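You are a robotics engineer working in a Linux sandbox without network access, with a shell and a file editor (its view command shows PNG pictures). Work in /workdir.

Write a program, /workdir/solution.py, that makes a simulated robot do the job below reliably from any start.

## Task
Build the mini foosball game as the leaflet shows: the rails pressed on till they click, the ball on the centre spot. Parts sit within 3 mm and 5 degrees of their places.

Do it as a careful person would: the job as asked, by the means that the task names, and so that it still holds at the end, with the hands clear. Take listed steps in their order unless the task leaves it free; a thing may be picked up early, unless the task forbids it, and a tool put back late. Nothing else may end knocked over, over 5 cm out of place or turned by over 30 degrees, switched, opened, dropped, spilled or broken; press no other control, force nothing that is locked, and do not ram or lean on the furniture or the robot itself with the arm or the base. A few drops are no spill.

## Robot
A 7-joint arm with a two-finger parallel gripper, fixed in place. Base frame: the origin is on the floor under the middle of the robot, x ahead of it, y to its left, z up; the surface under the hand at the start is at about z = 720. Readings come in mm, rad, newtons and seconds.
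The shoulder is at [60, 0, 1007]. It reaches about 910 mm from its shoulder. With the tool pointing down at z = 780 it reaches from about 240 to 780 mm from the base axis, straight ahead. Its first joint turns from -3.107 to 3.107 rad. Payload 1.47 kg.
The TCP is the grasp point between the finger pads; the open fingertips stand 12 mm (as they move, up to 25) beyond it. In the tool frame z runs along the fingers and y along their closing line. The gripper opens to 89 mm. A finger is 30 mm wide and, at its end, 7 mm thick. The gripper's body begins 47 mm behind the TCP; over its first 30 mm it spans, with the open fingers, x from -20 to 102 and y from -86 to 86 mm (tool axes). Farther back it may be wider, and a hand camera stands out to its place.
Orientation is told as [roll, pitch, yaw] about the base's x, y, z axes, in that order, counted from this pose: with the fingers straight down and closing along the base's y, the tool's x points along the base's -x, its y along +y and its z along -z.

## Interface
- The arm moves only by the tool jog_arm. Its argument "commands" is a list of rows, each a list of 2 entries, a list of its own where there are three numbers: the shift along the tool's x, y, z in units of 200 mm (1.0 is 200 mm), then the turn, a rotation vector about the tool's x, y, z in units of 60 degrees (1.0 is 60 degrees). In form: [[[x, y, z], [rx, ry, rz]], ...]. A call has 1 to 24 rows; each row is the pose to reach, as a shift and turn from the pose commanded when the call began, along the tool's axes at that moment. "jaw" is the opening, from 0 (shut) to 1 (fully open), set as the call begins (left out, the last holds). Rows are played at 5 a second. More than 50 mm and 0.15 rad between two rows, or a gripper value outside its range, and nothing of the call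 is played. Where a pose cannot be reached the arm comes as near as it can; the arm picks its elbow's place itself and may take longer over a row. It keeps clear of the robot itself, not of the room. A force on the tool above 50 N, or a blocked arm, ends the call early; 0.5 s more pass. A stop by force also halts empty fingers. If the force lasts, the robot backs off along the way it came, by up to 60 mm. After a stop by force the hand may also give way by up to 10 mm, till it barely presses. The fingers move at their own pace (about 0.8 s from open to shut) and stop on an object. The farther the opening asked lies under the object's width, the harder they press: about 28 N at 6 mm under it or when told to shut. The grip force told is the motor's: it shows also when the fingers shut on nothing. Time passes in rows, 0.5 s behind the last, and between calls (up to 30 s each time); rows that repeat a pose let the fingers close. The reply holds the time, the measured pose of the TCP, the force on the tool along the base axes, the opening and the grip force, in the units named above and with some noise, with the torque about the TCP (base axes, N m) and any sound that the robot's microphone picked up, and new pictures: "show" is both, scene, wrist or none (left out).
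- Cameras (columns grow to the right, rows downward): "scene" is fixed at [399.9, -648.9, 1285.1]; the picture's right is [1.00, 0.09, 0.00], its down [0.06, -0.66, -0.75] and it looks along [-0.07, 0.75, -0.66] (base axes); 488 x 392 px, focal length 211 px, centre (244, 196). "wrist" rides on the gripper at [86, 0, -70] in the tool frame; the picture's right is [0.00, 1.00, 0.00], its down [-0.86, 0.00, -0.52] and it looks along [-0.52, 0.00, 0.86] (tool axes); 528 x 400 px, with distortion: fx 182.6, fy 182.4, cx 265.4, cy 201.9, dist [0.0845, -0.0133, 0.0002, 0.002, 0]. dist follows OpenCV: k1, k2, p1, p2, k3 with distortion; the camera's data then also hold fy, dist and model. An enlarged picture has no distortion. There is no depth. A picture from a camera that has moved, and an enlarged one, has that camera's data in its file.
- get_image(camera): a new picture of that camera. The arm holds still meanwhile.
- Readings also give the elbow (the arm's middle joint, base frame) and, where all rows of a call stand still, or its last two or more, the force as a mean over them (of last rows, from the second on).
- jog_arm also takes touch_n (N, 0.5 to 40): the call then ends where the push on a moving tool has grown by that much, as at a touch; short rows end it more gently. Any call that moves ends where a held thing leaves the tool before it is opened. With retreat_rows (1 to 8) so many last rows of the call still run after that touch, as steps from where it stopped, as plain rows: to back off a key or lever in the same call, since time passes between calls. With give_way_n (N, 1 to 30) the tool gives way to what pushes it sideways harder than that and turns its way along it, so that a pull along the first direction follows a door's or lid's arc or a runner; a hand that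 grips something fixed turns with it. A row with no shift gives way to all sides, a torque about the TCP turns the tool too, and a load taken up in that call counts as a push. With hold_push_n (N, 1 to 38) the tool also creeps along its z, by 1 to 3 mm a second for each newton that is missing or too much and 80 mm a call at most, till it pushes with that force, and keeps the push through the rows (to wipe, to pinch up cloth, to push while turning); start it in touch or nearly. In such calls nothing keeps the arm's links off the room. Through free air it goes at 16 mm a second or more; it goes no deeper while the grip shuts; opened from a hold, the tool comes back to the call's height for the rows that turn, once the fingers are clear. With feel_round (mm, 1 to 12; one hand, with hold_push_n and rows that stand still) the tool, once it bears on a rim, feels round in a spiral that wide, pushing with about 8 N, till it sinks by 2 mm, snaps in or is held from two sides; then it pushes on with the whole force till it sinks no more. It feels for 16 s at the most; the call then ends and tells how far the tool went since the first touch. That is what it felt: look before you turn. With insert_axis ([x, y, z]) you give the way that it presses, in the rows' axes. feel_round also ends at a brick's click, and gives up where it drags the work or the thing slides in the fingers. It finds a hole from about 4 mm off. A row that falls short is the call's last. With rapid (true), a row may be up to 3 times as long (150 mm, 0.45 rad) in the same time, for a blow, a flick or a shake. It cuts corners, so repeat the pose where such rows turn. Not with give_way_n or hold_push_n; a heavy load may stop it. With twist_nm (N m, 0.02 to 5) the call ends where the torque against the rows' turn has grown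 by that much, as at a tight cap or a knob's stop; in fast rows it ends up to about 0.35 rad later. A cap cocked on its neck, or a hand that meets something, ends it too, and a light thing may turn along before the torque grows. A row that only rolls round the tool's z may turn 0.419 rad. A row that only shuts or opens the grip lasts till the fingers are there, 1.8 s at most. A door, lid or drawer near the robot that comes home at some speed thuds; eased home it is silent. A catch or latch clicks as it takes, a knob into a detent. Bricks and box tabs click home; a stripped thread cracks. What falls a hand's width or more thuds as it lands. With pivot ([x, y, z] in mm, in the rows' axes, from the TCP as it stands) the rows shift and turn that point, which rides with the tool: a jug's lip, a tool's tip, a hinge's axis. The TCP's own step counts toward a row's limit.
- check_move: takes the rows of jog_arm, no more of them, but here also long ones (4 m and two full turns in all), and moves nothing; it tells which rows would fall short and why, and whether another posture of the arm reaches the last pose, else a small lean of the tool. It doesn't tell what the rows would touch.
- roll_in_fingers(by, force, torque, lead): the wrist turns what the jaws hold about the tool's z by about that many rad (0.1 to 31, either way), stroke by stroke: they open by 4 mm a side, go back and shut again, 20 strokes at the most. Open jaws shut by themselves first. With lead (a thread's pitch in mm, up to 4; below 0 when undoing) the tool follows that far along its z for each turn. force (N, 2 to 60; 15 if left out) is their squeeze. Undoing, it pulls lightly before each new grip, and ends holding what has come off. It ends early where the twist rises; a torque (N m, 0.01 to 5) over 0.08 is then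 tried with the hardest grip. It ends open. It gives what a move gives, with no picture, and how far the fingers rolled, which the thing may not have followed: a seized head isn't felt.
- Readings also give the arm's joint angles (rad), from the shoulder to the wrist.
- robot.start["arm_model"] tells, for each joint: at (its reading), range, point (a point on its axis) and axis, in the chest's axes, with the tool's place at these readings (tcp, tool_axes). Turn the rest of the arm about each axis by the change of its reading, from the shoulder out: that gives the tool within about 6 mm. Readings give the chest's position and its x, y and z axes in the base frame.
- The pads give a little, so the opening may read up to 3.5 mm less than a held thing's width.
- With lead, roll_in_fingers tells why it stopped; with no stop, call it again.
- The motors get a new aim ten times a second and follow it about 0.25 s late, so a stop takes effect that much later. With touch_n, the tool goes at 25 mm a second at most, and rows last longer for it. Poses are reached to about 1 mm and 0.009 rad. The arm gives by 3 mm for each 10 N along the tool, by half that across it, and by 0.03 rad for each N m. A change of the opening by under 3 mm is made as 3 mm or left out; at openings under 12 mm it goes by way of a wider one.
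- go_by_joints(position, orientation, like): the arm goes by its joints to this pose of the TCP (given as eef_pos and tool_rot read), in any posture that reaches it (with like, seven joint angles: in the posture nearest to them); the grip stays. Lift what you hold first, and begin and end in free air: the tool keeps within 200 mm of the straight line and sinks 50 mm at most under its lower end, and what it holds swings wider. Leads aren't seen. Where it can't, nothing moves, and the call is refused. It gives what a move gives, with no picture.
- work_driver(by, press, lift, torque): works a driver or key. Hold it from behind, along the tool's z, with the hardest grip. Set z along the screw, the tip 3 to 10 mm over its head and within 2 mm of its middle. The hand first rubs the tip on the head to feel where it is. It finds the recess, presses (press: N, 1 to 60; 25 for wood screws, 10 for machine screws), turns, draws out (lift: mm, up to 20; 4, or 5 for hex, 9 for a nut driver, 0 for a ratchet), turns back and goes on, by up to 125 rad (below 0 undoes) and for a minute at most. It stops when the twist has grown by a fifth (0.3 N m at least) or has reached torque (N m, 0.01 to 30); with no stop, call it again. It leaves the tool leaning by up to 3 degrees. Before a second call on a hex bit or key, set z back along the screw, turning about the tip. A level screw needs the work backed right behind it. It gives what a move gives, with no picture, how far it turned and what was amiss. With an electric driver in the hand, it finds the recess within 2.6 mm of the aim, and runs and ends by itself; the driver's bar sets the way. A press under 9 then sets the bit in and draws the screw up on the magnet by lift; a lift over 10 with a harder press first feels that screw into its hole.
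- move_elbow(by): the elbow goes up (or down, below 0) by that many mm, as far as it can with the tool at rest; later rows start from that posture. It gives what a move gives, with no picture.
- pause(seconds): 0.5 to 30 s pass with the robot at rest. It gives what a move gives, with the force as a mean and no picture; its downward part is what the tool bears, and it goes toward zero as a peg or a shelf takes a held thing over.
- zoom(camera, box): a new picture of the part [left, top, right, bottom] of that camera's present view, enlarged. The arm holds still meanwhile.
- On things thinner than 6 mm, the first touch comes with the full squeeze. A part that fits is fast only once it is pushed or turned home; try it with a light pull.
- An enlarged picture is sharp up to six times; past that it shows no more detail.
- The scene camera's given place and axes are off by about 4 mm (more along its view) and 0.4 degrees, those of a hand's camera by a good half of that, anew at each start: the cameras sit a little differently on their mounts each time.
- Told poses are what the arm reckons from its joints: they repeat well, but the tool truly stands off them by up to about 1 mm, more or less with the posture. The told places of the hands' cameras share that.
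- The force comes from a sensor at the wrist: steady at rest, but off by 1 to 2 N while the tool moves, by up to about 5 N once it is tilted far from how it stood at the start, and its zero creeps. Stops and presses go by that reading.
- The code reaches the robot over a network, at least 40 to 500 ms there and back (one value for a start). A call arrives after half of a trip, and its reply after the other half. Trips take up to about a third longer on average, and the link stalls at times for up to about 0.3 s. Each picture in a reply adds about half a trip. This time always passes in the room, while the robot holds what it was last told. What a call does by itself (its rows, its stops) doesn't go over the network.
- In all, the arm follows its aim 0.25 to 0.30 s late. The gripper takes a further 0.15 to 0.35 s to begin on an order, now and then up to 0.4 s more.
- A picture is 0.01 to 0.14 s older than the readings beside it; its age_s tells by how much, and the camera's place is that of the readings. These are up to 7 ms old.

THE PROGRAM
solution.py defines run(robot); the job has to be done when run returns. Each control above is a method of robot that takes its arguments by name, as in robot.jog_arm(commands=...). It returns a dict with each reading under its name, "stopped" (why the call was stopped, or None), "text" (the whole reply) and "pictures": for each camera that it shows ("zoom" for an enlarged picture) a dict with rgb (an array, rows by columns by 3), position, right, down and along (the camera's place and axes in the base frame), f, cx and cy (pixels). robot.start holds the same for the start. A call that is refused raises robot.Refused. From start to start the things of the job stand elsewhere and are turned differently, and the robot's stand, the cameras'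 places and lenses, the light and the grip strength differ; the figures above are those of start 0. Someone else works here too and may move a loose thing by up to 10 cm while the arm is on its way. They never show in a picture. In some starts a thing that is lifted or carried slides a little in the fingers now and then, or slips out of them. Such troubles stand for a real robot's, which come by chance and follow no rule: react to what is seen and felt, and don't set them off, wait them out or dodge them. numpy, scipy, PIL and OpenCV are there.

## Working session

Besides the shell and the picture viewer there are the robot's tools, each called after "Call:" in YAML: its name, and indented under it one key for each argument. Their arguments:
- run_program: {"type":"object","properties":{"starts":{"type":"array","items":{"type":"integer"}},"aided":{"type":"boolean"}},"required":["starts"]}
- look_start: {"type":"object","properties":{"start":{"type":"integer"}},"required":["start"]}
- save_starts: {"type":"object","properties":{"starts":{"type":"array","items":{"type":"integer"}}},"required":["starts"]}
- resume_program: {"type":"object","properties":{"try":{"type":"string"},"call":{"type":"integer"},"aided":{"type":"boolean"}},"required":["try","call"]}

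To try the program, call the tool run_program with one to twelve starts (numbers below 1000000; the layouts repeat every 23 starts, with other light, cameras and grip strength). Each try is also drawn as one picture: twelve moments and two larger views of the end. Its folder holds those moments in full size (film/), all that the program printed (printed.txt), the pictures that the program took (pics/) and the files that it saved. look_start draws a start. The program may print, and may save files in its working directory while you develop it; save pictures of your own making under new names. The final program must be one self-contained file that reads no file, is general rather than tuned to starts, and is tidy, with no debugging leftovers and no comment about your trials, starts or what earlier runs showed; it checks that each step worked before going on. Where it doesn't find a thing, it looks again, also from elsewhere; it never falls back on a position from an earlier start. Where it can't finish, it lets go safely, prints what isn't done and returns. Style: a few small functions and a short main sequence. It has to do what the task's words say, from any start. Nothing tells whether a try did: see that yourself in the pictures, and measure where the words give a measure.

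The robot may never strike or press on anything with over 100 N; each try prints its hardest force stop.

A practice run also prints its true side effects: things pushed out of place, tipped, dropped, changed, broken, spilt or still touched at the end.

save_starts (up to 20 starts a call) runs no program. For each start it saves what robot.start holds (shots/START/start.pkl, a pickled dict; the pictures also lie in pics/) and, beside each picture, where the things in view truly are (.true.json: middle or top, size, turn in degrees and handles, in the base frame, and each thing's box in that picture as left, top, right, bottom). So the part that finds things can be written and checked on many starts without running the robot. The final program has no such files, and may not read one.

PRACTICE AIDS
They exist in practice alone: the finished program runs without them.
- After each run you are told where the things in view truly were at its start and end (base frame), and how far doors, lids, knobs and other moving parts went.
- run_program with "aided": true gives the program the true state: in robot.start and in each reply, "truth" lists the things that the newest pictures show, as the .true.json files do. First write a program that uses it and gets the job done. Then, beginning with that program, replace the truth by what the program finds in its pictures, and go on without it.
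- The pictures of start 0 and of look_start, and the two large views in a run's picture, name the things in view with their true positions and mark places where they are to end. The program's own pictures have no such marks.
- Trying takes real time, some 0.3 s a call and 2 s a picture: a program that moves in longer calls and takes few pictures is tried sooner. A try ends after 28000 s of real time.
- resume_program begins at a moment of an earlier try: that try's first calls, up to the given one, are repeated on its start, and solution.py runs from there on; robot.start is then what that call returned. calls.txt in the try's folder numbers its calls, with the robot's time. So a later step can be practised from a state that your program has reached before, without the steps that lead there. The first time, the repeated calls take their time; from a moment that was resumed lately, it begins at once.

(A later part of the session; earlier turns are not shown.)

Call:
run_program:
  starts: [324,325,326,327,328,329,330,331,332,333,334]

```text
start 324: the program ran to its end; ended at 1387 s after 653 calls; force stops 0; side effects: none; picture: runs/036_start324/film.png
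truly, at the start (base frame, mm): game board middle [513.0, 160.0, 732.0], turned -92.0 degrees; corner post middle [316.0, 331.0, 762.0], turned -13.0 degrees; corner post middle [298.0, 383.0, 762.0], turned 1.0 degrees; corner post middle [333.0, -115.0, 762.0], turned -129.0 degrees; corner post middle [296.0, -44.0, 762.0], turned 119.0 degrees; side wall middle [534.0, -59.0, 754.0], turned -2.0 degrees; red goal wall middle [347.0, 47.0, 750.0], turned 86.0 degrees; side wall middle [533.0, -103.0, 754.0], turned -2.0 degrees; blue goal wall middle [364.0, 255.0, 750.0], turned -90.0 degrees; red two-player rod middle [479.0, 478.0, 758.0], turned -100.0 degrees; blue three-player rod middle [531.0, 523.0, 758.0], turned 80.0 degrees; red three-player rod middle [498.0, 584.0, 758.0], turned -100.0 degrees; blue two-player rod middle [511.0, 417.0, 758.0], turned 80.0 degrees; small ball middle [303.0, 593.0, 734.0], turned -102.0 degrees; long rail middle [441.0, -175.0, 728.0], turned -3.0 degrees; short rail middle [375.0, -257.0, 728.0], turned 0.0 degrees
truly, at the end (base frame, mm): game board middle [513.0, 160.0, 732.0], turned -92.0 degrees; corner post middle [596.0, 10.0, 770.0], turned -92.0 degrees; corner post middle [421.0, 16.0, 770.0], turned -92.0 degrees; corner post middle [605.0, 304.0, 770.0], turned -92.0 degrees; corner post middle [431.0, 310.0, 770.0], turned 178.0 degrees; side wall middle [601.0, 157.0, 774.0], turned 88.0 degrees; red goal wall middle [518.0, 318.0, 774.0], turned -2.0 degrees; side wall middle [426.0, 162.0, 774.0], turned 88.0 degrees; blue goal wall middle [507.0, 3.0, 774.0], turned 178.0 degrees; red two-player rod middle [495.0, 265.0, 776.0], turned -92.0 degrees; blue three-player rod middle [537.0,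 194.0, 776.0], turned 88.0 degrees; red three-player rod middle [491.0, 125.0, 776.0], turned -92.0 degrees; blue two-player rod middle [532.0, 54.0, 776.0], turned 88.0 degrees; small ball middle [303.0, 593.0, 734.0], turned -102.0 degrees; long rail middle [601.0, 157.0, 804.0], turned 88.0 degrees; short rail middle [508.0, 13.0, 804.0], turned -2.0 degrees
Stopped: it was not found. Not done: ball.

start 325: the program ran to its end; ended at 1116 s after 614 calls; force stops 0; side effects: none; picture: runs/036_start325/film.png
truly, at the start (base frame, mm): game board middle [521.0, 94.0, 732.0], turned -88.0 degrees; corner post middle [283.0, 276.0, 762.0], turned 151.0 degrees; corner post middle [319.0, 226.0, 762.0], turned 119.0 degrees; corner post middle [304.0, 41.0, 762.0], turned -153.0 degrees; corner post middle [311.0, -35.0, 762.0], turned 127.0 degrees; side wall middle [506.0, -124.0, 754.0], turned 3.0 degrees; red goal wall middle [377.0, 13.0, 750.0], turned -87.0 degrees; side wall middle [509.0, -168.0, 754.0], turned 3.0 degrees; blue goal wall middle [374.0, 200.0, 750.0], turned -86.0 degrees; red two-player rod middle [474.0, 379.0, 758.0], turned -90.0 degrees; blue three-player rod middle [517.0, 433.0, 758.0], turned 90.0 degrees; red three-player rod middle [473.0, 487.0, 758.0], turned -90.0 degrees; blue two-player rod middle [517.0, 325.0, 758.0], turned 90.0 degrees; small ball middle [357.0, 561.0, 734.0], turned -107.0 degrees; long rail middle [415.0, -219.0, 728.0], turned 1.0 degrees; short rail middle [378.0, -300.0, 728.0], turned 179.0 degrees
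truly, at the end (base frame, mm): game board middle [521.0, 94.0, 732.0], turned -88.0 degrees; corner post middle [439.0, -56.0, 770.0], turned 92.0 degrees; corner post middle [604.0, 244.0, 770.0], turned 92.0 degrees; corner post middle [613.0, -50.0, 770.0], turned -178.0 degrees; corner post middle [430.0, 238.0, 770.0], turned -178.0 degrees; side wall middle [609.0, 97.0, 774.0], turned 92.0 degrees; red goal wall middle [516.0, 252.0, 774.0], turned 2.0 degrees; side wall middle [434.0, 91.0, 774.0], turned 92.0 degrees; blue goal wall middle [525.0, -64.0, 774.0], turned -178.0 degrees; red two-player rod middle [497.0, 198.0, 776.0], turned -88.0 degrees; blue three-player rod middle [542.0, 130.0, 776.0], turned 92.0 degrees; red three-player rod middle [501.0, 58.0, 776.0], turned -88.0 degrees; blue two-player rod middle [546.0, -11.0, 776.0], turned 92.0 degrees; small ball middle [521.0, 94.0, 753.0], turned -165.0 degrees; long rail middle [609.0, 97.0, 804.0], turned 92.0 degrees; short rail middle [516.0, 241.0, 804.0], turned -178.0 degrees

start 326: the program ran to its end; ended at 1222 s after 658 calls; force stops 0; side effects: none; picture: runs/036_start326/film.png
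truly, at the start (base frame, mm): game board middle [636.0, 109.0, 732.0], turned -90.0 degrees; corner post middle [471.0, 314.0, 762.0], turned -119.0 degrees; corner post middle [389.0, 280.0, 762.0], turned -101.0 degrees; corner post middle [438.0, 9.0, 762.0], turned 73.0 degrees; corner post middle [442.0, -78.0, 762.0], turned -3.0 degrees; side wall middle [631.0, -111.0, 754.0], turned 0.0 degrees; red goal wall middle [488.0, 2.0, 750.0], turned -93.0 degrees; side wall middle [631.0, -155.0, 754.0], turned 0.0 degrees; blue goal wall middle [438.0, 158.0, 750.0], turned -89.0 degrees; red two-player rod middle [634.0, 402.0, 758.0], turned -72.0 degrees; blue three-player rod middle [658.0, 466.0, 758.0], turned 108.0 degrees; red three-player rod middle [600.0, 504.0, 758.0], turned -72.0 degrees; blue two-player rod middle [755.0, 385.0, 758.0], turned 103.0 degrees; long rail middle [552.0, -212.0, 728.0], turned 5.0 degrees; short rail middle [511.0, -297.0, 728.0], turned 1.0 degrees; long rail middle [584.0, -259.0, 728.0], turned 3.0 degrees
truly, at the end (base frame, mm): game board middle [636.0, 109.0, 732.0], turned -89.0 degrees; corner post middle [724.0, -37.0, 770.0], turned -179.0 degrees; corner post middle [721.0, 257.0, 770.0], turned -89.0 degrees; corner post middle [547.0, 255.0, 770.0], turned 91.0 degrees; corner post middle [550.0, -39.0, 770.0], turned 1.0 degrees; side wall middle [723.0, 109.0, 774.0], turned 91.0 degrees; red goal wall middle [633.0, 266.0, 774.0], turned 1.0 degrees; side wall middle [549.0, 108.0, 774.0], turned 91.0 degrees; blue goal wall middle [636.0, -49.0, 774.0], turned -179.0 degrees; red two-player rod middle [613.0, 213.0, 776.0], turned -89.0 degrees; blue three-player rod middle [657.0, 143.0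, 776.0], turned 90.0 degrees; red three-player rod middle [615.0, 73.0, 776.0], turned -89.0 degrees; blue two-player rod middle [658.0, 3.0, 776.0], turned 90.0 degrees; small ball middle [635.0, 109.0, 753.0], turned -120.0 degrees; long rail middle [723.0, 109.0, 804.0], turned 91.0 degrees; short rail middle [633.0, 256.0, 804.0], turned 1.0 degrees

start 327: the program ran to its end; ended at 1496 s after 705 calls; force stops 0; side effects: none; picture: runs/036_start327/film.png
truly, at the start (base frame, mm): game board middle [367.0, 496.0, 732.0], turned -44.0 degrees; corner post middle [121.0, 371.0, 762.0], turned 117.0 degrees; corner post middle [226.0, 272.0, 762.0], turned 112.0 degrees; corner post middle [142.0, 326.0, 762.0], turned 168.0 degrees; corner post middle [320.0, 182.0, 762.0], turned 77.0 degrees; side wall middle [470.0, 299.0, 754.0], turned 42.0 degrees; red goal wall middle [295.0, 314.0, 750.0], turned -62.0 degrees; side wall middle [499.0, 266.0, 754.0], turned 42.0 degrees; blue goal wall middle [141.0, 447.0, 750.0], turned -56.0 degrees; red two-player rod middle [114.0, 692.0, 758.0], turned -44.0 degrees; blue three-player rod middle [105.0, 761.0, 758.0], turned 136.0 degrees; red three-player rod middle [36.0, 767.0, 758.0], turned -44.0 degrees; blue two-player rod middle [183.0, 686.0, 758.0], turned 136.0 degrees; long rail middle [543.0, 227.0, 728.0], turned 45.0 degrees; short rail middle [521.0, 81.0, 728.0], turned 43.0 degrees; long rail middle [517.0, 139.0, 728.0], turned 47.0 degrees
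truly, at the end (base frame, mm): game board middle [367.0, 496.0, 732.0], turned -44.0 degrees; corner post middle [411.0, 331.0, 770.0], turned 46.0 degrees; corner post middle [201.0, 537.0, 770.0], turned 136.0 degrees; corner post middle [323.0, 662.0, 770.0], turned 46.0 degrees; corner post middle [533.0, 456.0, 770.0], turned 46.0 degrees; side wall middle [428.0, 559.0, 774.0], turned 136.0 degrees; red goal wall middle [254.0, 607.0, 774.0], turned 46.0 degrees; side wall middle [306.0, 434.0, 774.0], turned 136.0 degrees; blue goal wall middle [479.0, 386.0, 774.0], turned -134.0 degrees; red two-player rod middle [278.0, 555.0, 776.0], turned -44.0 degrees; blue three-player rod middle [358.0, 538.0, 776.0], turned 136.0 degrees; red three-player rod middle [377.0, 457.0, 776.0], turned -44.0 degrees; blue two-player rod middle [457.0, 439.0, 776.0], turned 136.0 degrees; small ball middle [367.0, 496.0, 753.0], turned -111.0 degrees; long rail middle [428.0, 559.0, 804.0], turned 136.0 degrees; short rail middle [262.0, 600.0, 804.0], turned 46.0 degrees

start 328: the program ran to its end; ended at 1838 s after 778 calls; force stops 0; side effects: none; picture: runs/036_start328/film.png
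truly, at the start (base frame, mm): game board middle [555.0, 112.0, 732.0], turned 89.0 degrees; corner post middle [276.0, 206.0, 762.0], turned -11.0 degrees; corner post middle [370.0, 304.0, 762.0], turned -47.0 degrees; corner post middle [332.0, 96.0, 762.0], turned 2.0 degrees; corner post middle [305.0, 161.0, 762.0], turned 70.0 degrees; side wall middle [461.0, -122.0, 754.0], turned 3.0 degrees; red goal wall middle [346.0, 8.0, 750.0], turned -145.0 degrees; side wall middle [463.0, -166.0, 754.0], turned 3.0 degrees; blue goal wall middle [410.0, 180.0, 750.0], turned -90.0 degrees; red two-player rod middle [440.0, 428.0, 758.0], turned -94.0 degrees; blue three-player rod middle [487.0, 479.0, 758.0], turned 86.0 degrees; red three-player rod middle [526.0, 574.0, 747.0], turned -78.0 degrees; blue two-player rod middle [479.0, 371.0, 758.0], turned 86.0 degrees; small ball middle [317.0, 551.0, 734.0], turned -96.0 degrees; long rail middle [439.0, -221.0, 728.0], turned 4.0 degrees; short rail middle [444.0, -405.0, 728.0], turned 1.0 degrees
truly, at the end (base frame, mm): game board middle [555.0, 112.0, 732.0], turned 89.0 degrees; corner post middle [467.0, -34.0, 770.0], turned -91.0 degrees; corner post middle [644.0, 258.0, 770.0], turned -90.0 degrees; corner post middle [470.0, 260.0, 770.0], turned -1.0 degrees; corner post middle [641.0, -36.0, 770.0], turned -1.0 degrees; side wall middle [643.0, 111.0, 774.0], turned 89.0 degrees; red goal wall middle [553.0, -46.0, 774.0], turned 179.0 degrees; side wall middle [468.0, 114.0, 774.0], turned 89.0 degrees; blue goal wall middle [556.0, 270.0, 774.0], turned -1.0 degrees; red two-player rod middle [577.0, 7.0, 776.0], turned 89.0 degrees; blue three-player rod middle [534.0, 78.0, 776.0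], turned -91.0 degrees; red three-player rod middle [577.0, 147.0, 776.0], turned 89.0 degrees; blue two-player rod middle [535.0, 218.0, 776.0], turned -91.0 degrees; small ball middle [555.0, 112.0, 753.0], turned -159.0 degrees; long rail middle [643.0, 111.0, 804.0], turned 89.0 degrees; short rail middle [553.0, -35.0, 804.0], turned -1.0 degrees

start 329: the program ran to its end; ended at 1135 s after 581 calls; force stops 0; side effects: none; picture: runs/036_start329/film.png
truly, at the start (base frame, mm): game board middle [399.0, 399.0, 732.0], turned -41.0 degrees; corner post middle [150.0, 347.0, 762.0], turned -31.0 degrees; corner post middle [108.0, 381.0, 762.0], turned -24.0 degrees; corner post middle [267.0, 226.0, 762.0], turned -32.0 degrees; corner post middle [398.0, 68.0, 762.0], turned 111.0 degrees; side wall middle [522.0, 212.0, 754.0], turned 44.0 degrees; red goal wall middle [351.0, 228.0, 750.0], turned -47.0 degrees; side wall middle [552.0, 180.0, 754.0], turned 44.0 degrees; blue goal wall middle [205.0, 359.0, 750.0], turned -44.0 degrees; red two-player rod middle [142.0, 535.0, 758.0], turned -45.0 degrees; blue three-player rod middle [134.0, 604.0, 758.0], turned 135.0 degrees; red three-player rod middle [65.0, 611.0, 758.0], turned -45.0 degrees; blue two-player rod middle [210.0, 527.0, 758.0], turned 135.0 degrees; small ball middle [-24.0, 629.0, 734.0], turned -72.0 degrees; long rail middle [578.0, 122.0, 728.0], turned 45.0 degrees; short rail middle [596.0, -18.0, 728.0], turned 57.0 degrees
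truly, at the end (base frame, mm): game board middle [399.0, 399.0, 732.0], turned -41.0 degrees; corner post middle [231.0, 430.0, 770.0], turned -41.0 degrees; corner post middle [345.0, 562.0, 770.0], turned -41.0 degrees; corner post middle [453.0, 237.0, 770.0], turned -41.0 degrees; corner post middle [568.0, 369.0, 770.0], turned 139.0 degrees; side wall middle [457.0, 465.0, 774.0], turned 139.0 degrees; red goal wall middle [280.0, 502.0, 774.0], turned 49.0 degrees; side wall middle [343.0, 333.0, 774.0], turned 139.0 degrees; blue goal wall middle [518.0, 295.0, 774.0], turned -131.0 degrees; red two-player rod middle [307.0, 452.0, 776.0], turned -41.0 degrees; blue three-player rod middle [388.0, 439.0, 776.0], turned 139.0 degrees; red three-player rod middle [412.0, 360.0, 776.0], turned -41.0 degrees; blue two-player rod middle [493.0, 347.0, 776.0], turned 139.0 degrees; small ball middle [399.0, 399.0, 753.0], turned -110.0 degrees; long rail middle [343.0, 333.0, 804.0], turned 139.0 degrees; short rail middle [510.0, 302.0, 804.0], turned 49.0 degrees

start 330: the program ran to its end; ended at 1277 s after 574 calls; force stops 0; side effects: none; picture: runs/036_start330/film.png
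truly, at the start (base frame, mm): game board middle [539.0, 102.0, 732.0], turned -89.0 degrees; corner post middle [318.0, 237.0, 762.0], turned 87.0 degrees; corner post middle [297.0, 280.0, 762.0], turned -7.0 degrees; corner post middle [300.0, 110.0, 762.0], turned 79.0 degrees; corner post middle [313.0, 173.0, 762.0], turned -135.0 degrees; side wall middle [463.0, -120.0, 754.0], turned 5.0 degrees; red goal wall middle [343.0, 2.0, 750.0], turned -55.0 degrees; side wall middle [467.0, -164.0, 754.0], turned 5.0 degrees; blue goal wall middle [382.0, 194.0, 750.0], turned -94.0 degrees; red two-player rod middle [461.0, 410.0, 758.0], turned -83.0 degrees; blue three-player rod middle [497.0, 469.0, 758.0], turned 97.0 degrees; red three-player rod middle [540.0, 559.0, 747.0], turned -92.0 degrees; blue two-player rod middle [510.0, 361.0, 758.0], turned 97.0 degrees; small ball middle [306.0, 489.0, 734.0], turned -76.0 degrees; long rail middle [475.0, -229.0, 728.0], turned 1.0 degrees; short rail middle [343.0, -306.0, 728.0], turned -9.0 degrees
truly, at the end (base frame, mm): game board middle [539.0, 102.0, 732.0], turned -89.0 degrees; corner post middle [623.0, 251.0, 770.0], turned 91.0 degrees; corner post middle [629.0, -43.0, 770.0], turned -89.0 degrees; corner post middle [449.0, 248.0, 770.0], turned 91.0 degrees; corner post middle [455.0, -46.0, 770.0], turned -179.0 degrees; side wall middle [626.0, 104.0, 774.0], turned 91.0 degrees; red goal wall middle [536.0, 260.0, 774.0], turned 1.0 degrees; side wall middle [452.0, 100.0, 774.0], turned 91.0 degrees; blue goal wall middle [542.0, -55.0, 774.0], turned -179.0 degrees; red two-player rod middle [517.0, 207.0, 776.0], turned -89.0 degrees; blue three-player rod middle [560.0, 138.0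, 776.0], turned 91.0 degrees; red three-player rod middle [519.0, 66.0, 776.0], turned -89.0 degrees; blue two-player rod middle [562.0, -2.0, 776.0], turned 91.0 degrees; small ball middle [539.0, 102.0, 753.0], turned -135.0 degrees; long rail middle [626.0, 104.0, 804.0], turned 91.0 degrees; short rail middle [542.0, -45.0, 804.0], turned 1.0 degrees

start 331: the program ran to its end; ended at 1082 s after 614 calls; force stops 0; side effects: none; picture: runs/036_start331/film.png
truly, at the start (base frame, mm): game board middle [505.0, 218.0, 732.0], turned -91.0 degrees; corner post middle [379.0, 457.0, 762.0], turned 48.0 degrees; corner post middle [284.0, 266.0, 762.0], turned -99.0 degrees; corner post middle [273.0, 176.0, 762.0], turned -81.0 degrees; corner post middle [279.0, 103.0, 762.0], turned 177.0 degrees; side wall middle [487.0, -26.0, 754.0], turned -2.0 degrees; red goal wall middle [362.0, 98.0, 750.0], turned -93.0 degrees; side wall middle [486.0, -70.0, 754.0], turned -2.0 degrees; blue goal wall middle [361.0, 325.0, 750.0], turned -92.0 degrees; red two-player rod middle [512.0, 521.0, 758.0], turned -89.0 degrees; blue three-player rod middle [555.0, 576.0, 758.0], turned 91.0 degrees; red three-player rod middle [511.0, 629.0, 758.0], turned -89.0 degrees; blue two-player rod middle [556.0, 468.0, 758.0], turned 91.0 degrees; small ball middle [316.0, 646.0, 734.0], turned -56.0 degrees; long rail middle [477.0, -119.0, 728.0], turned 0.0 degrees; short rail middle [357.0, -209.0, 728.0], turned -6.0 degrees
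truly, at the end (base frame, mm): game board middle [505.0, 218.0, 732.0], turned -91.0 degrees; corner post middle [416.0, 71.0, 770.0], turned -1.0 degrees; corner post middle [591.0, 70.0, 770.0], turned 179.0 degrees; corner post middle [419.0, 366.0, 770.0], turned -90.0 degrees; corner post middle [593.0, 364.0, 770.0], turned 179.0 degrees; side wall middle [592.0, 217.0, 774.0], turned 89.0 degrees; red goal wall middle [506.0, 376.0, 774.0], turned 0.0 degrees; side wall middle [418.0, 218.0, 774.0], turned 90.0 degrees; blue goal wall middle [504.0, 60.0, 774.0], turned 179.0 degrees; red two-player rod middle [485.0, 323.0, 776.0], turned -90.0 degrees; blue three-player rod middle [527.0, 252.0, 776.0], turned 90.0 degrees; red three-player rod middle [484.0, 182.0, 776.0], turned -90.0 degrees; blue two-player rod middle [526.0, 112.0, 776.0], turned 90.0 degrees; small ball middle [505.0, 218.0, 753.0], turned -88.0 degrees; long rail middle [592.0, 217.0, 804.0], turned 89.0 degrees; short rail middle [504.0, 70.0, 804.0], turned 0.0 degrees

start 332: the program ran to its end; ended at 1307 s after 600 calls; force stops 0; side effects: none; picture: runs/036_start332/film.png
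truly, at the start (base frame, mm): game board middle [408.0, 461.0, 732.0], turned -46.0 degrees; corner post middle [103.0, 774.0, 762.0], turned -138.0 degrees; corner post middle [233.0, 334.0, 762.0], turned -146.0 degrees; corner post middle [290.0, 272.0, 762.0], turned -159.0 degrees; corner post middle [156.0, 389.0, 762.0], turned -70.0 degrees; side wall middle [534.0, 296.0, 754.0], turned 45.0 degrees; red goal wall middle [359.0, 296.0, 750.0], turned -45.0 degrees; side wall middle [565.0, 265.0, 754.0], turned 45.0 degrees; blue goal wall middle [241.0, 428.0, 750.0], turned -43.0 degrees; red two-player rod middle [-27.0, 745.0, 747.0], turned 132.0 degrees; blue three-player rod middle [174.0, 693.0, 758.0], turned 135.0 degrees; red three-player rod middle [105.0, 700.0, 758.0], turned -45.0 degrees; blue two-player rod middle [250.0, 616.0, 758.0], turned 135.0 degrees; small ball middle [-57.0, 628.0, 734.0], turned -39.0 degrees; long rail middle [567.0, 199.0, 728.0], turned 41.0 degrees; short rail middle [677.0, 142.0, 728.0], turned 59.0 degrees
truly, at the end (base frame, mm): game board middle [408.0, 461.0, 732.0], turned -46.0 degrees; corner post middle [573.0, 415.0, 770.0], turned 134.0 degrees; corner post middle [244.0, 507.0, 770.0], turned -136.0 degrees; corner post middle [370.0, 627.0, 770.0], turned -136.0 degrees; corner post middle [447.0, 294.0, 770.0], turned -136.0 degrees; side wall middle [471.0, 521.0, 774.0], turned 134.0 degrees; red goal wall middle [299.0, 574.0, 774.0], turned 44.0 degrees; side wall middle [345.0, 401.0, 774.0], turned 134.0 degrees; blue goal wall middle [516.0, 346.0, 774.0], turned -136.0 degrees; red two-player rod middle [320.0, 521.0, 776.0], turned -46.0 degrees; blue three-player rod middle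 [400.0, 502.0, 776.0], turned 134.0 degrees; red three-player rod middle [417.0, 421.0, 776.0], turned -46.0 degrees; blue two-player rod middle [498.0, 401.0, 776.0], turned 133.0 degrees; small ball middle [408.0, 461.0, 753.0], turned -85.0 degrees; long rail middle [471.0, 521.0, 804.0], turned 134.0 degrees; short rail middle [509.0, 354.0, 804.0], turned 44.0 degrees

start 333: the program ran to its end; ended at 1080 s after 585 calls; force stops 0; side effects: none; picture: runs/036_start333/film.png
truly, at the start (base frame, mm): game board middle [560.0, 202.0, 732.0], turned -90.0 degrees; corner post middle [289.0, 182.0, 762.0], turned -114.0 degrees; corner post middle [338.0, 229.0, 762.0], turned -125.0 degrees; corner post middle [297.0, 54.0, 762.0], turned 16.0 degrees; corner post middle [292.0, -28.0, 762.0], turned -71.0 degrees; side wall middle [471.0, -33.0, 754.0], turned 0.0 degrees; red goal wall middle [371.0, 97.0, 750.0], turned -75.0 degrees; side wall middle [471.0, -77.0, 754.0], turned 0.0 degrees; blue goal wall middle [413.0, 285.0, 750.0], turned -88.0 degrees; red two-player rod middle [429.0, 478.0, 758.0], turned -90.0 degrees; blue three-player rod middle [472.0, 532.0, 758.0], turned 90.0 degrees; red three-player rod middle [429.0, 586.0, 758.0], turned -90.0 degrees; blue two-player rod middle [472.0, 424.0, 758.0], turned 90.0 degrees; small ball middle [349.0, 660.0, 734.0], turned -106.0 degrees; long rail middle [425.0, -116.0, 728.0], turned 0.0 degrees; short rail middle [301.0, -231.0, 728.0], turned 102.0 degrees
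truly, at the end (base frame, mm): game board middle [561.0, 202.0, 732.0], turned -90.0 degrees; corner post middle [473.0, 350.0, 770.0], turned -90.0 degrees; corner post middle [648.0, 55.0, 770.0], turned 180.0 degrees; corner post middle [473.0, 56.0, 770.0], turned 0.0 degrees; corner post middle [648.0, 350.0, 770.0], turned 0.0 degrees; side wall middle [648.0, 203.0, 774.0], turned 90.0 degrees; red goal wall middle [560.0, 360.0, 774.0], turned 0.0 degrees; side wall middle [474.0, 203.0, 774.0], turned 90.0 degrees; blue goal wall middle [560.0, 45.0, 774.0], turned 180.0 degrees; red two-player rod middle [540.0, 308.0, 776.0], turned -90.0 degrees; blue three-player rod middle [582.0, 238.0, 776.0], turned 90.0 degrees; red three-player rod middle [539.0, 168.0, 776.0], turned -90.0 degrees; blue two-player rod middle [582.0, 97.0, 776.0], turned 90.0 degrees; small ball middle [561.0, 202.0, 753.0], turned -102.0 degrees; long rail middle [648.0, 203.0, 804.0], turned 90.0 degrees; short rail middle [560.0, 55.0, 804.0], turned 180.0 degrees

start 334: the program ran to its end; ended at 1218 s after 683 calls; force stops 0; side effects: none; picture: runs/036_start334/film.png
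truly, at the start (base frame, mm): game board middle [486.0, 548.0, 732.0], turned -50.0 degrees; corner post middle [271.0, 464.0, 762.0], turned -77.0 degrees; corner post middle [409.0, 292.0, 762.0], turned -134.0 degrees; corner post middle [304.0, 410.0, 762.0], turned -170.0 degrees; corner post middle [386.0, 336.0, 762.0], turned 96.0 degrees; side wall middle [610.0, 360.0, 754.0], turned 48.0 degrees; red goal wall middle [422.0, 384.0, 750.0], turned -38.0 degrees; side wall middle [642.0, 331.0, 754.0], turned 48.0 degrees; blue goal wall middle [293.0, 516.0, 750.0], turned -45.0 degrees; red two-player rod middle [212.0, 676.0, 758.0], turned -45.0 degrees; blue three-player rod middle [204.0, 745.0, 758.0], turned 135.0 degrees; red three-player rod middle [93.0, 744.0, 747.0], turned 133.0 degrees; blue two-player rod middle [281.0, 669.0, 758.0], turned 135.0 degrees; long rail middle [722.0, 340.0, 728.0], turned 48.0 degrees; short rail middle [739.0, 208.0, 728.0], turned 49.0 degrees; long rail middle [673.0, 220.0, 728.0], turned 44.0 degrees
truly, at the end (base frame, mm): game board middle [439.0, 490.0, 732.0], turned -50.0 degrees; corner post middle [600.0, 432.0, 770.0], turned -50.0 degrees; corner post middle [466.0, 321.0, 770.0], turned -141.0 degrees; corner post middle [412.0, 659.0, 770.0], turned -140.0 degrees; corner post middle [278.0, 547.0, 770.0], turned 130.0 degrees; side wall middle [506.0, 546.0, 774.0], turned 130.0 degrees; red goal wall middle [338.0, 611.0, 774.0], turned 40.0 degrees; side wall middle [372.0, 435.0, 774.0], turned 130.0 degrees; blue goal wall middle [540.0, 369.0, 774.0], turned -140.0 degrees; red two-player rod middle [356.0, 557.0, 776.0], turned -51.0 degrees; blue three-player rod middle [434.0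, 531.0, 776.0], turned 130.0 degrees; red three-player rod middle [445.0, 450.0, 776.0], turned -50.0 degrees; blue two-player rod middle [522.0, 423.0, 776.0], turned 130.0 degrees; small ball middle [439.0, 490.0, 753.0], turned -53.0 degrees; long rail middle [506.0, 546.0, 804.0], turned 130.0 degrees; short rail middle [533.0, 377.0, 804.0], turned 40.0 degrees
```

```bash
cd /workdir; md5sum solution.py; tail -70 runs/036_start324/calls.txt | awk '{printf "%s:%s:%s  ", $1,$2,$4} END{print ""}'; ls src_035 src* -d; ls src; grep -n "ball" solution.py
```

```text
0d496367795a75c3a9cbc75fa4d82249  solution.py
584:1211.2:jog_arm  585:1211.6:zoom  586:1217.6:jog_arm  587:1219.5:jog_arm  588:1220.0:zoom  589:1225.9:jog_arm  590:1227.8:jog_arm  591:1228.2:zoom  592:1234.4:jog_arm  593:1240.2:jog_arm  594:1242.7:jog_arm  595:1243.1:zoom  596:1244.3:jog_arm  597:1246.3:go_by_joints  598:1249.1:jog_arm  599:1249.4:zoom  600:1252.3:jog_arm  601:1252.7:zoom  602:1256.0:jog_arm  603:1256.3:zoom  604:1259.6:jog_arm  605:1259.9:zoom  606:1263.2:jog_arm  607:1263.7:zoom  608:1266.9:jog_arm  609:1267.4:zoom  610:1268.8:jog_arm  611:1270.8:go_by_joints  612:1276.5:jog_arm  613:1279.5:jog_arm  614:1279.9:zoom  615:1283.2:jog_arm  616:1283.6:zoom  617:1286.7:jog_arm  618:1287.1:zoom  619:1290.2:jog_arm  620:1290.6:zoom  621:1293.7:jog_arm  622:1294.1:zoom  623:1297.1:jog_arm  624:1297.5:zoom  625:1298.8:jog_arm  626:1300.3:go_by_joints  627:1303.2:jog_arm  628:1303.5:zoom  629:1320.7:jog_arm  630:1326.4:jog_arm  631:1332.2:jog_arm  632:1333.4:jog_arm  633:1333.8:zoom  634:1339.6:jog_arm  635:1341.5:jog_arm  636:1342.0:zoom  637:1347.8:jog_arm  638:1349.7:jog_arm  639:1350.2:zoom  640:1356.2:jog_arm  641:1361.9:jog_arm  642:1363.4:jog_arm  643:1363.8:zoom  644:1369.8:jog_arm  645:1371.7:jog_arm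  646:1372.0:zoom  647:1378.0:jog_arm  648:1380.0:jog_arm  649:1380.5:zoom  650:1382.4:jog_arm  651:1384.5:jog_arm  652:1385.6:jog_arm  653:1387.2:jog_arm  
src
src_019
src_023
src_024b
src_025
src_026
src_027
src_028
src_029
src_030
src_031
src_032
src_035
src_035
10_head.py
20_shapes.py
30_arm.py
40_see.py
45_fit.py
50_find.py
60_world.py
70_hand.py
90_run.py
1:"""Builds the mini foosball game. Lengths are in mm, poses are 4x4 matrices.
337:BALL = Rounded("ball", [("yellow", SPHERE)], turns=12, rests=[(14, 0), (10, 0), (34, 0)], entry=50,
763:    Unless it has fallen, it stays as high and as upright as it is; only rods and the ball have no fixed height.
```

View /workdir/runs/036_start324/film.png

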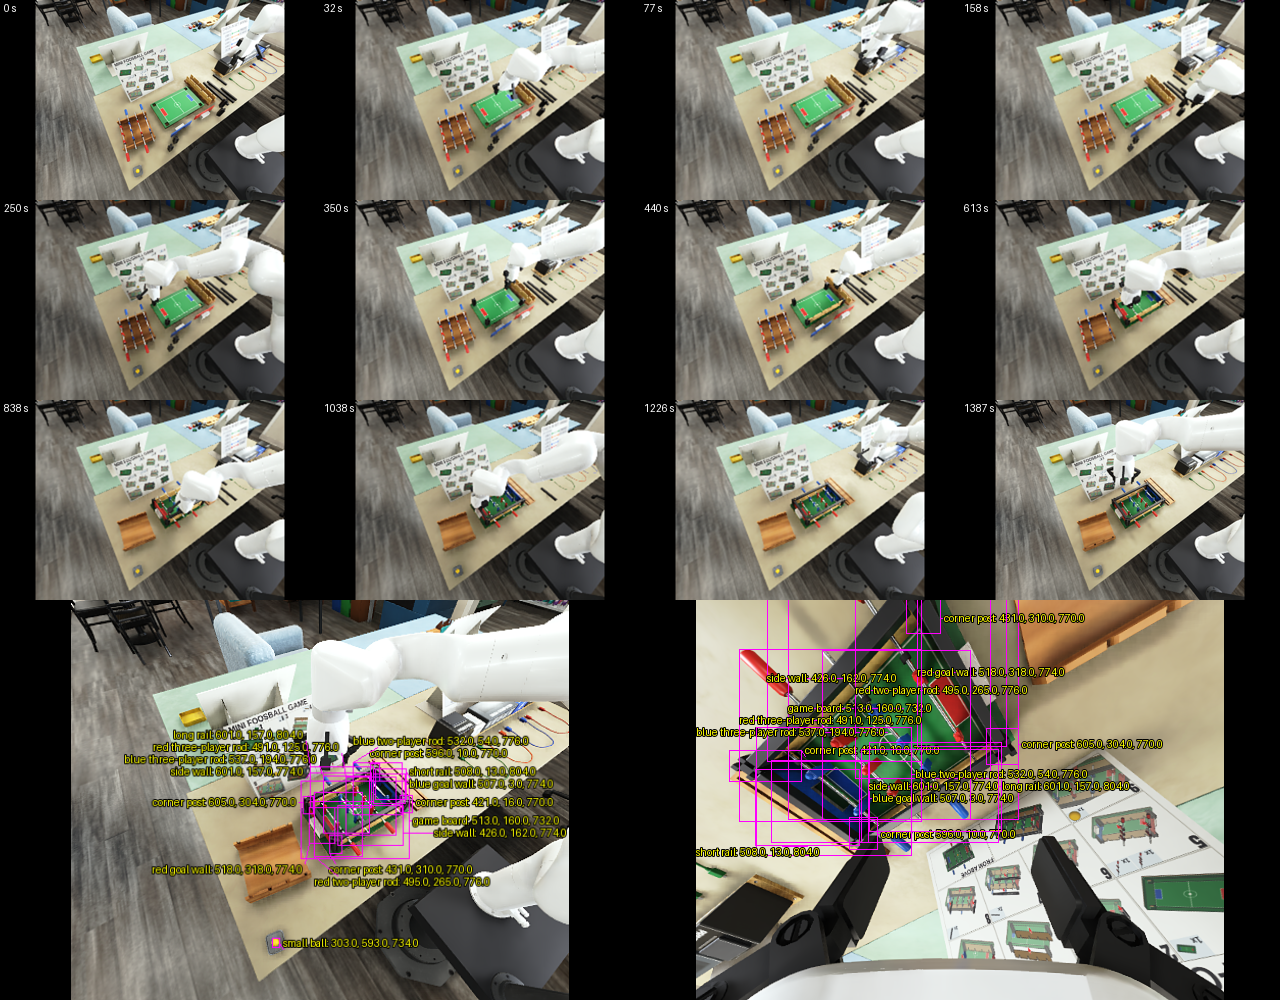

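```bash
cd /workdir; wc -l src/*; diff -r src src_035 && echo same; cat src/10_head.py src/40_see.py src/50_find.py
```

```text
  116 src/10_head.py
  238 src/20_shapes.py
  169 src/30_arm.py
  138 src/40_see.py
   84 src/45_fit.py
  155 src/50_find.py
  198 src/60_world.py
  287 src/70_hand.py
  101 src/90_run.py
 1486 total
same
"""Builds the mini foosball game. Lengths are in mm, poses are 4x4 matrices.

The hand camera is calibrated on the board. Parts are found by their colours in several views,
and measured, on the table and in the fingers, by fitting their edges to enlarged pictures.
"""
import re
from collections import namedtuple
from contextlib import suppress
from itertools import product

import cv2
import numpy as np
from numpy.linalg import inv, norm
from scipy.optimize import least_squares
from scipy.spatial import KDTree
from scipy.spatial.transform import Rotation

PI = np.pi
TABLE = 720.0
LEAFLET_FOOT, LEAFLET_SLOPE, LEAFLET_HALF = 120, 0.45, 330
UP = np.array([0.0, 0.0, 1.0])


class Trouble(Exception):
    """A step did not work."""


# ---------------------------------------------------------------- geometry

def frame(at=(0, 0, 0), turn=(0, 0, 0)):
    pose = np.eye(4)
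    pose[:3, :3] = Rotation.from_rotvec(turn).as_matrix()
    pose[:3, 3] = at
    return pose


def turned(yaw, at=(0, 0, 0)):
    return frame(at, (0, 0, yaw))


def raised(pose, by):
    return frame((0, 0, by)) @ pose


def put(pose, points):
    return np.asarray(points, float) @ pose[:3, :3].T + pose[:3, 3]


def twist(start, end):
    """Shift and rotation vector from one pose to another, along the axes of the first."""
    step = inv(start) @ end
    return np.r_[step[:3, 3], Rotation.from_matrix(step[:3, :3]).as_rotvec()]


def gap(one, other):
    return norm(one[:3, 3] - other[:3, 3])


def unit(vectors):
    return vectors / (norm(vectors, axis=-1, keepdims=True) + 1e-9)


def heading(vector):
    return np.arctan2(vector[1], vector[0])


def level(pose):
    """The upright axes at a pose."""
    return turned(heading(pose[:3, 0]), pose[:3, 3])


def upright(pose):
    return pose[2, 2] > 0.97


def wrapped(angle):
    return (angle + PI) % (2 * PI) - PI


def spaced(low, high, step):
    """The middles of equal pieces, each at most a step long."""
    count = max(1, int(np.ceil((high - low) / step)))
    return low + (np.arange(count) + 0.5) * (high - low) / count


def lattice(*axes):
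    return np.stack(np.meshgrid(*axes, indexing="ij"), -1).reshape(-1, len(axes))


def box(x, y, z):
    """A box as its two corners. A single number stands for that much to both sides."""
    return np.array([sorted(side) if np.ndim(side) else (-side, side) for side in (x, y, z)], float).T


def vertices(boxes):
    return np.where(lattice(*[(0, 1)] * 3), boxes[:, 1:], boxes[:, :1])


def fill(boxes):
    return np.vstack([lattice(*(spaced(*side, 9) for side in solid.T)) for solid in boxes])


def distance(points, boxes):
    """From each point to the nearest box; negative inside."""
    beyond = np.maximum(boxes[:, 0] - points[:, None], points[:, None] - boxes[:, 1])
    return (norm(np.maximum(beyond, 0), axis=2) + np.minimum(beyond.max(2), 0)).min(1)


def hidden(eye, points, boxes, grow):
    """Which points lie behind a box, seen from the eye."""
    rays = (points - eye + 1e-9)[:, None]
    one, other = (boxes[:, 0] - grow - eye) / rays, (boxes[:, 1] + grow - eye) / rays
    enter, leave = np.minimum(one, other).max(2), np.maximum(one, other).min(2)
    return ((enter < leave) & (enter < 1) & (leave > 0)).any(1)


# ---------------------------------------------------------------- pictures

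HUES = {"red": (3, 12, 0.45), "yellow": (50, 14, 0.55), "green": (125, 30, 0.28), "blue": (222, 25, 0.35)}


def ramp(values, middle, width):
    return np.clip(0.5 + (values - middle) / width, 0, 1)


def coloured(rgb, colour, table):
    """How much each pixel has the colour. Wood and black are told by how they differ from the table and its shadows."""
    hue, saturation, value = cv2.split(cv2.cvtColor(rgb, cv2.COLOR_RGB2HSV))
    red, green, blue = cv2.split(np.log((rgb + 8) / (table + 8)))
    if colour == "wood":
        share = ramp(green - blue - 0.6 * (red - green) + 0.4 * np.maximum(green - 0.15, 0), 0.13, 0.1)
        share *= ramp(red - green, -0.16, 0.06) * ramp(2 * green - blue - red, -0.03, 0.08) * ramp(value, 45, 30)
        glaring = ramp(rgb[..., 1], 229, 12) * ramp(rgb[..., 1] - rgb[..., 2], 18, 10) * ramp(red - green, -0.14, 0.06)
        return np.maximum(share, glaring)
    if colour == "black":
        bright, bluish = np.maximum(np.maximum(red, green), blue), blue - (red + green) / 2
        grey = ramp(-value * saturation, -0.3 * value - 16, 14)
        least = np.float32(np.interp(bright, (-1.7, -1.1, -0.3, 0.1), (-0.4, -0.01, 0.065, 0.17)))
        return ramp(bluish, least, 0.08) * ramp(-bright, 0.05, 0.2) * grey
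    middle, width, least = HUES[colour]
    near = ramp(-abs((hue - middle + 180) % 360 - 180), -width, 6)
    return near * ramp(saturation, least, 0.15) * ramp(value, 45, 30)


def broad(mask, radius):
    """The parts of a mask into which a disc of that radius fits."""
    core = cv2.distanceTransform(np.uint8(mask), cv2.DIST_L2, 3) > radius
    return cv2.distanceTransform(np.uint8(~core), cv2.DIST_L2, 3) < radius


def camera_pose(picture):
    axes = np.c_[picture["right"], picture["down"], picture["along"]]
    return frame(picture["position"], Rotation.from_matrix(axes).as_rotvec())


class View:
    """A picture without distortion, its camera's pose, the hand that stands in the way, and the table's colour."""

    def __init__(self, picture, pose, hand, opening, table):
        self.rgb = cv2.GaussianBlur(picture["rgb"].astype(np.float32), (0, 0), 0.7)
        self.focal, self.centre = picture["f"], np.array([picture["cx"], picture["cy"]]) - 0.5
        self.pose, self.hand, self.opening, self.table = pose, hand, opening, table

    def colour(self, name, others):
        """For each pixel: how much it has this colour, and how much that tells.

        The fingers, a dark floor and the known parts may hide what is sought, or have the same colour themselves.
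        """
        share = coloured(self.rgb, name, self.table)
        like, unlike = np.ones((2, *share.shape), np.float32)
        if name == "black":
            like[broad(share > 0.3, 30 * self.focal / (self.pose[2, 3] - TABLE - 50))] = 0
        solids = [(None, solid, self.hand) for solid in hand_boxes(self.opening)[3:]]
        solids += [(*solid, pose) for shape, pose in others if shape is not BOARD for solid in shape.solids]
        for colour, solid, pose in solids:
            corners = put(pose, lattice(*solid.T))
            if self.local(corners)[:, 2].min() > 10:
                hull = cv2.convexHull(self.pixels(corners).astype(np.int32))
                cv2.fillConvexPoly(like if colour in (name, None) else unlike, hull, 0)
        like, unlike = (cv2.erode(mask, np.ones((5, 5)), borderValue=0) for mask in (like, unlike))
        weight = like * np.maximum(unlike, share)
        return np.dstack([share * weight, weight])

    def local(self, points):
        return put(inv(self.pose), points)

    def pixels(self, points):
        local = self.local(points)
        return self.centre + self.focal * local[..., :2] / np.maximum(local[..., 2:], 1e-3)

    def sees(self, points, others=()):
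        at, eye = self.pixels(points), self.pose[:3, 3]
        seen = ((at > 3) & (at < np.array(self.rgb.shape[1::-1]) - 4)).all(1)
        for boxes, pose in [(hand_boxes(self.opening)[2:], self.hand), *((kind.boxes, pose) for kind, pose in others)]:
            seen[seen] = ~hidden(put(inv(pose), eye), put(inv(pose), points[seen]), boxes, 1.0)
        return seen

    def sample(self, image, points):
        at = self.pixels(points).astype(np.float32)
        return cv2.remap(image, at, None, cv2.INTER_LINEAR, borderMode=cv2.BORDER_REPLICATE)


def table_colour(views, bench):
    points = lattice(spaced(-400, 400, 8), spaced(-230, 100, 8), [0])
    points = put(bench, points[(abs(points[:, 0]) > 200) | (points[:, 1] < -130)])
    colours = np.vstack([view.sample(view.rgb, points[None])[0, view.sees(points)] for view in views])
    pale = colours[colours.min(1) > 0.55 * colours.max(1)]
    return np.median(pale[pale.max(1) > np.percentile(pale.max(1), 30)], 0)


class Camera:
    """The hand camera; self.mount is its pose in the tool frame."""

    def __init__(self, arm):
        self.arm, self.lens = arm, arm.robot.start["pictures"]["wrist"]
        self.size = np.array(self.lens["rgb"].shape[1::-1], float)
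        self.mount, self.table = inv(arm.pose) @ camera_pose(self.lens), np.full(3, 170, np.float32)

    def zoom(self, low, high):
        half = self.size * np.clip(((high - low) / self.size).max() / 2, 0.085, 0.5)
        middle = np.clip((low + high) / 2, half, self.size - half)
        region = [int(value) for value in (*(middle - half), *(middle + half))]
        picture = self.arm.robot.zoom(camera="wrist", box=region)["pictures"]["zoom"]
        return View(picture, self.arm.pose @ self.mount, self.arm.pose, self.arm.opening, self.table)

    def look(self):
        """A picture of all that lies ahead of the fingers."""
        return self.zoom(self.size * (0.125, 0), self.size * (0.875, 0.75))

    def study(self, shape, pose, rows=120):
        """Enlarged pictures of a part, strip by strip."""
        local = put(inv(self.arm.pose @ self.mount) @ pose, shape.edges[:, :3])
        rays = local[:, :2] / np.maximum(local[:, 2:], 1)
        squared = np.minimum((rays ** 2).sum(1, keepdims=True), 2)
        bend = 1 + self.lens["dist"][0] * squared + self.lens["dist"][1] * squared ** 2
        at = np.clip((self.lens["cx"], self.lens["cy"]) + self.lens["f"] * rays * bend, 0, self.size * (1, 0.82))
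        (left, top), (right, bottom) = at.min(0) - 18, at.max(0) + 18
        cuts = np.linspace(max(top, 0), bottom, int((bottom - max(top, 0)) / max(rows, 0.75 * (right - left))) + 2)
        return [self.zoom(np.array([left, a - 5]), np.array([right, b + 5])) for a, b in zip(cuts, cuts[1:])]

    def scene(self):
        picture = self.arm.robot.get_image(camera="scene")["pictures"]["scene"]
        return View(picture, camera_pose(picture), self.arm.pose, self.arm.opening, self.table)

    def stance(self, target, spin, away, lean=0.0, slope=0.3):
        """A tool pose that has the target in the free view, seen at that slope; it leans where the target is far."""
        offset = (self.mount[0, 3] - slope * away, 0, self.mount[2, 3] + away)
        bearing = heading(target - self.arm.shoulder)
        poses = [turned(bearing, target) @ frame(turn=(0, -lean - more, 0)) @ turned(spin + PI) @ DOWN
                 @ frame(np.negative(offset)) for more in (0, 0.15, -0.15, 0.3, -0.3, 0.45, 0.6, 0.75)]
        eases = [min(self.arm.spare_reach(pose), 15) + 200 * min(self.arm.wrist(pose)[0], 0.35) for pose in poses]
        return self.arm.aloft(poses[np.argmax(eases)])


# ---------------------------------------------------------------- finding by colour

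def filled(views, colour, points, others, doubt=0.1):
    """How well the views agree that the colour is at these points (an array of rows by columns)."""
    shown, seen = np.moveaxis(sum(view.sample(view.colour(colour, others), points) for view in views), -1, 0)
    return (shown / (seen + doubt)) ** 2


def contrast(shape, pose, views, others):
    """Near 1 where the part's colours fill its place and stop at its bounds."""
    return np.mean([filled(views, colour, put(pose, rows[None, :, :3]), others) @ rows[:, 3]
                    for colour, rows in shape.probes.items()])


def measure(shape, pose, views, shift, others=(), fallen=False):
    """Fits a part that may be off by the shift; returns how sure that is, and its pose.

    Unless it has fallen, it stays as high and as upright as it is; only rods and the ball have no fixed height.
    """
    play = shape.play(shift) * (1 if fallen or shape in (*RODS, BALL) else np.array([1, 1, 0, 0, 0, 1]))
    fits = [fit(shape, pose @ turn, views, play, pose @ shape.middle, others)
            for turn in shape.alike if fallen or turn[2, 2] > 0.99]
    pose, support = max(fits, key=lambda result: result[1])
    return support * contrast(shape, pose, views, others), frame(pose[:3, 3]) if shape is BALL else pose


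def apart(shape, one, other):
    """How far the part's corners lie from each other in two poses."""
    return min(norm(put(one @ twin, shape.corners) - put(other, shape.corners), axis=1).max()
               for twin in shape.twins)


def clearance(shape, pose, kind, place):
    """How far a part keeps from another."""
    return distance(put(inv(place) @ pose, shape.points), kind.boxes).min()


def seated(shape, pose, spot):
    misses = (twist(spot, pose @ twin) for twin in shape.twins)
    return any(norm(miss[:2]) < 2.2 and abs(miss[2]) < 2.8 and (shape is BALL or norm(miss[3:]) < 0.08)
               for miss in misses)


def overlaps(shape, pose, others):
    """How many of the others, given as (shape, pose), take up the part's place."""
    points = put(pose, shape.filling)
    return sum(np.mean(distance(put(inv(place), points), kind.boxes) < 1.5) > 0.15 for kind, place in others)


def off_bench(points):
    """Which points, given in the bench's axes, lie over the floor or in the leaflet's stand."""
    x, y, z = points.T
    return (y < -340) | (y > LEAFLET_FOOT + LEAFLET_SLOPE * z) & (abs(x) < LEAFLET_HALF)


class Search:
    """Looks for one kind of part over a rectangle of the table, in a space in which the views mark its colours."""

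    def __init__(self, shape, views, axes, low, high, others=(), cell=3.0):
        self.shape, self.views, self.others, self.cell = shape, views, others, cell
        self.axes, self.low = turned(heading(axes[:3, 0]), (*axes[:2, 3], TABLE)), np.array((*low, 0))
        sides = [np.arange(*ends, cell) for ends in zip(self.low, (*high, 130))]
        cells = put(self.axes, lattice(*sides)).astype(np.float32).reshape(len(sides[0]), -1, 3)
        self.spaces = {colour: np.pad(filled(views, colour, cells, others, 0.6).reshape(*map(len, sides)), 1)
                       for colour in shape.probes}
        self.random = np.random.default_rng(0)

    def scores(self, turns, places):
        total = 0
        for colour, rows in self.shape.probes.items():
            cells = np.rint((turns @ rows[:, :3].T + (places - self.low)[..., None]) / self.cell).astype(int) + 1
            space = self.spaces[colour]
            total += space.ravel()[np.ravel_multi_index(cells.transpose(1, 0, 2), space.shape, "clip")] @ rows[:, 3]
        sunk = np.maximum(-6 - self.lowest(turns) - places[:, 2], 0)
        return total / len(self.spaces) - 0.03 * sunk - (self.shape is not BOARD) * off_bench(places)

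    def lowest(self, turns):
        return (turns[:, 2] @ self.shape.corners.T).min(1)

    def rests(self, count, fallen):
        """Turns and heights: as such parts are laid out, or on any side, aslant and on top of other things."""
        random = self.random
        if not fallen:
            rests = np.array(self.shape.rests)[random.integers(len(self.shape.rests), size=count)]
            return rests[:, :3, :3], rests[:, 2, 3] - TABLE
        sides = Rotation.from_rotvec(random.choice([hold.turn for hold in (*self.shape.holds[:1], *self.shape.spares)],
                                                   count))
        tilts = Rotation.from_rotvec(random.normal(0, 0.6, (count, 3)) * random.random((count, 1)) ** 2)
        turns = (tilts * sides.inv()).as_matrix()
        return turns, 90 * random.random(count) ** 2 - self.lowest(turns)

    def seeds(self, count, fallen):
        """Poses in which some point of the part lies on a narrow patch of its colour."""
        colour, random = min(self.spaces, key=lambda name: self.spaces[name].sum()), self.random
        space, inside = self.spaces[colour][1:, 1:, 1:], self.shape.probes[colour][::2, :3]
        side = int(self.shape.size / self.cell) | 1
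        patches = np.maximum(space - cv2.blur(space, (side, side)), 0) ** 3 + 1e-9
        turns, heights = self.rests(count, fallen)
        turns = Rotation.from_rotvec(random.uniform(-PI, PI, (count, 1)) * UP).as_matrix() @ turns
        arms = (turns @ inside[random.integers(len(inside), size=count), :, None])[..., 0]
        layers = np.rint((heights + arms[:, 2]) / self.cell).clip(0, space.shape[2] - 1)
        cells = np.zeros((count, 2))
        for layer in np.unique(layers):
            shares, chosen = np.cumsum(patches[..., int(layer)], dtype=float), layers == layer
            drawn = np.searchsorted(shares, random.uniform(0, shares[-1], chosen.sum()))
            cells[chosen] = np.transpose(np.unravel_index(drawn, space.shape[:2]))
        return turns, self.low + np.c_[self.cell * cells - arms[:, :2], heights]

    def guesses(self, fallen=False):
        """Poses that suit the colours, the best first."""
        turns, places = self.seeds(60000 * (1 + 2 * fallen), fallen)
        scores, free = self.scores(turns, places), np.array([1, 1, fallen, fallen, fallen, 1])
        for count, step in [(4000, 12)] * (8 + 16 * fallen) + [(1500, 6)] * (10 + 20 * fallen) + [(500, 2)] * 14:
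            order = np.argsort(-scores)
            marks = np.c_[places, turns[:, :, 0] * self.shape.corners[-1, 0] / 3, 8 * turns[:, :, 2]]
            kinds = np.rint(marks[order] / 8) @ self.random.random(9)
            best = np.resize(order[np.sort(np.unique(kinds, return_index=True)[1])][:count], count)
            turns, places, scores = turns[best], places[best], scores[best]
            moves = self.random.normal(0, step, (count, 6)) * self.random.random((count, 6)) * free
            tried = Rotation.from_rotvec(moves[:, 3:] / self.shape.size).as_matrix() @ turns, places + moves[:, :3]
            better = self.scores(*tried) > scores
            turns[better], places[better] = tried[0][better], tried[1][better]
            scores[better] = self.scores(turns[better], places[better])
        return [self.axes @ frame(places[k], Rotation.from_matrix(turns[k]).as_rotvec()) for k in np.argsort(-scores)]

    def rated(self, count, fallen=False):
        """That many unlike guesses, fitted to the edges, as (rating, pose) with the best first."""
        shape, tried = self.shape, []
        for pose in self.guesses(fallen):
            if len(tried) < count and all(apart(shape, pose, other) > 25 for _, other in tried) \
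                    and overlaps(shape, pose, tried) < 2 + fallen and not overlaps(shape, pose, self.others):
                tried.append((shape, pose))
        rated = [measure(shape, pose, self.views, 2.5 * self.cell, self.others, fallen) for _, pose in tried]
        return sorted(rated, key=lambda entry: -entry[0])

    def candidates(self, supports):
        """The few likeliest poses of a part that lies in any way on the table, the board or the supporting points."""
        shape, found, tree = self.shape, [], KDTree(supports)
        for rating, pose in sorted(self.rated(3) + self.rated(8, fallen=True), key=lambda entry: -entry[0]):
            points = put(pose, shape.points)
            borne = points[:, 2].min() < TABLE + 34 or tree.query(points)[0].min() < 15
            if borne and rating > shape.least / 4 and all(apart(shape, pose, other) > 15 for other in found):
                found.append(pose)
        return found[:3]

    def find(self, count=1):
        """The poses of up to that many such parts: as they are laid out, or else fallen."""
        found = []
        for fallen in (False, True) if self.shape.spares else (False,):
            for rating, pose in self.rated(2 + 2 * count, fallen) if len(found) < count else ():
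                if rating > self.shape.least and not overlaps(self.shape, pose, found):
                    found.append((self.shape, pose))
        return [pose for _, pose in found[:count]]
```

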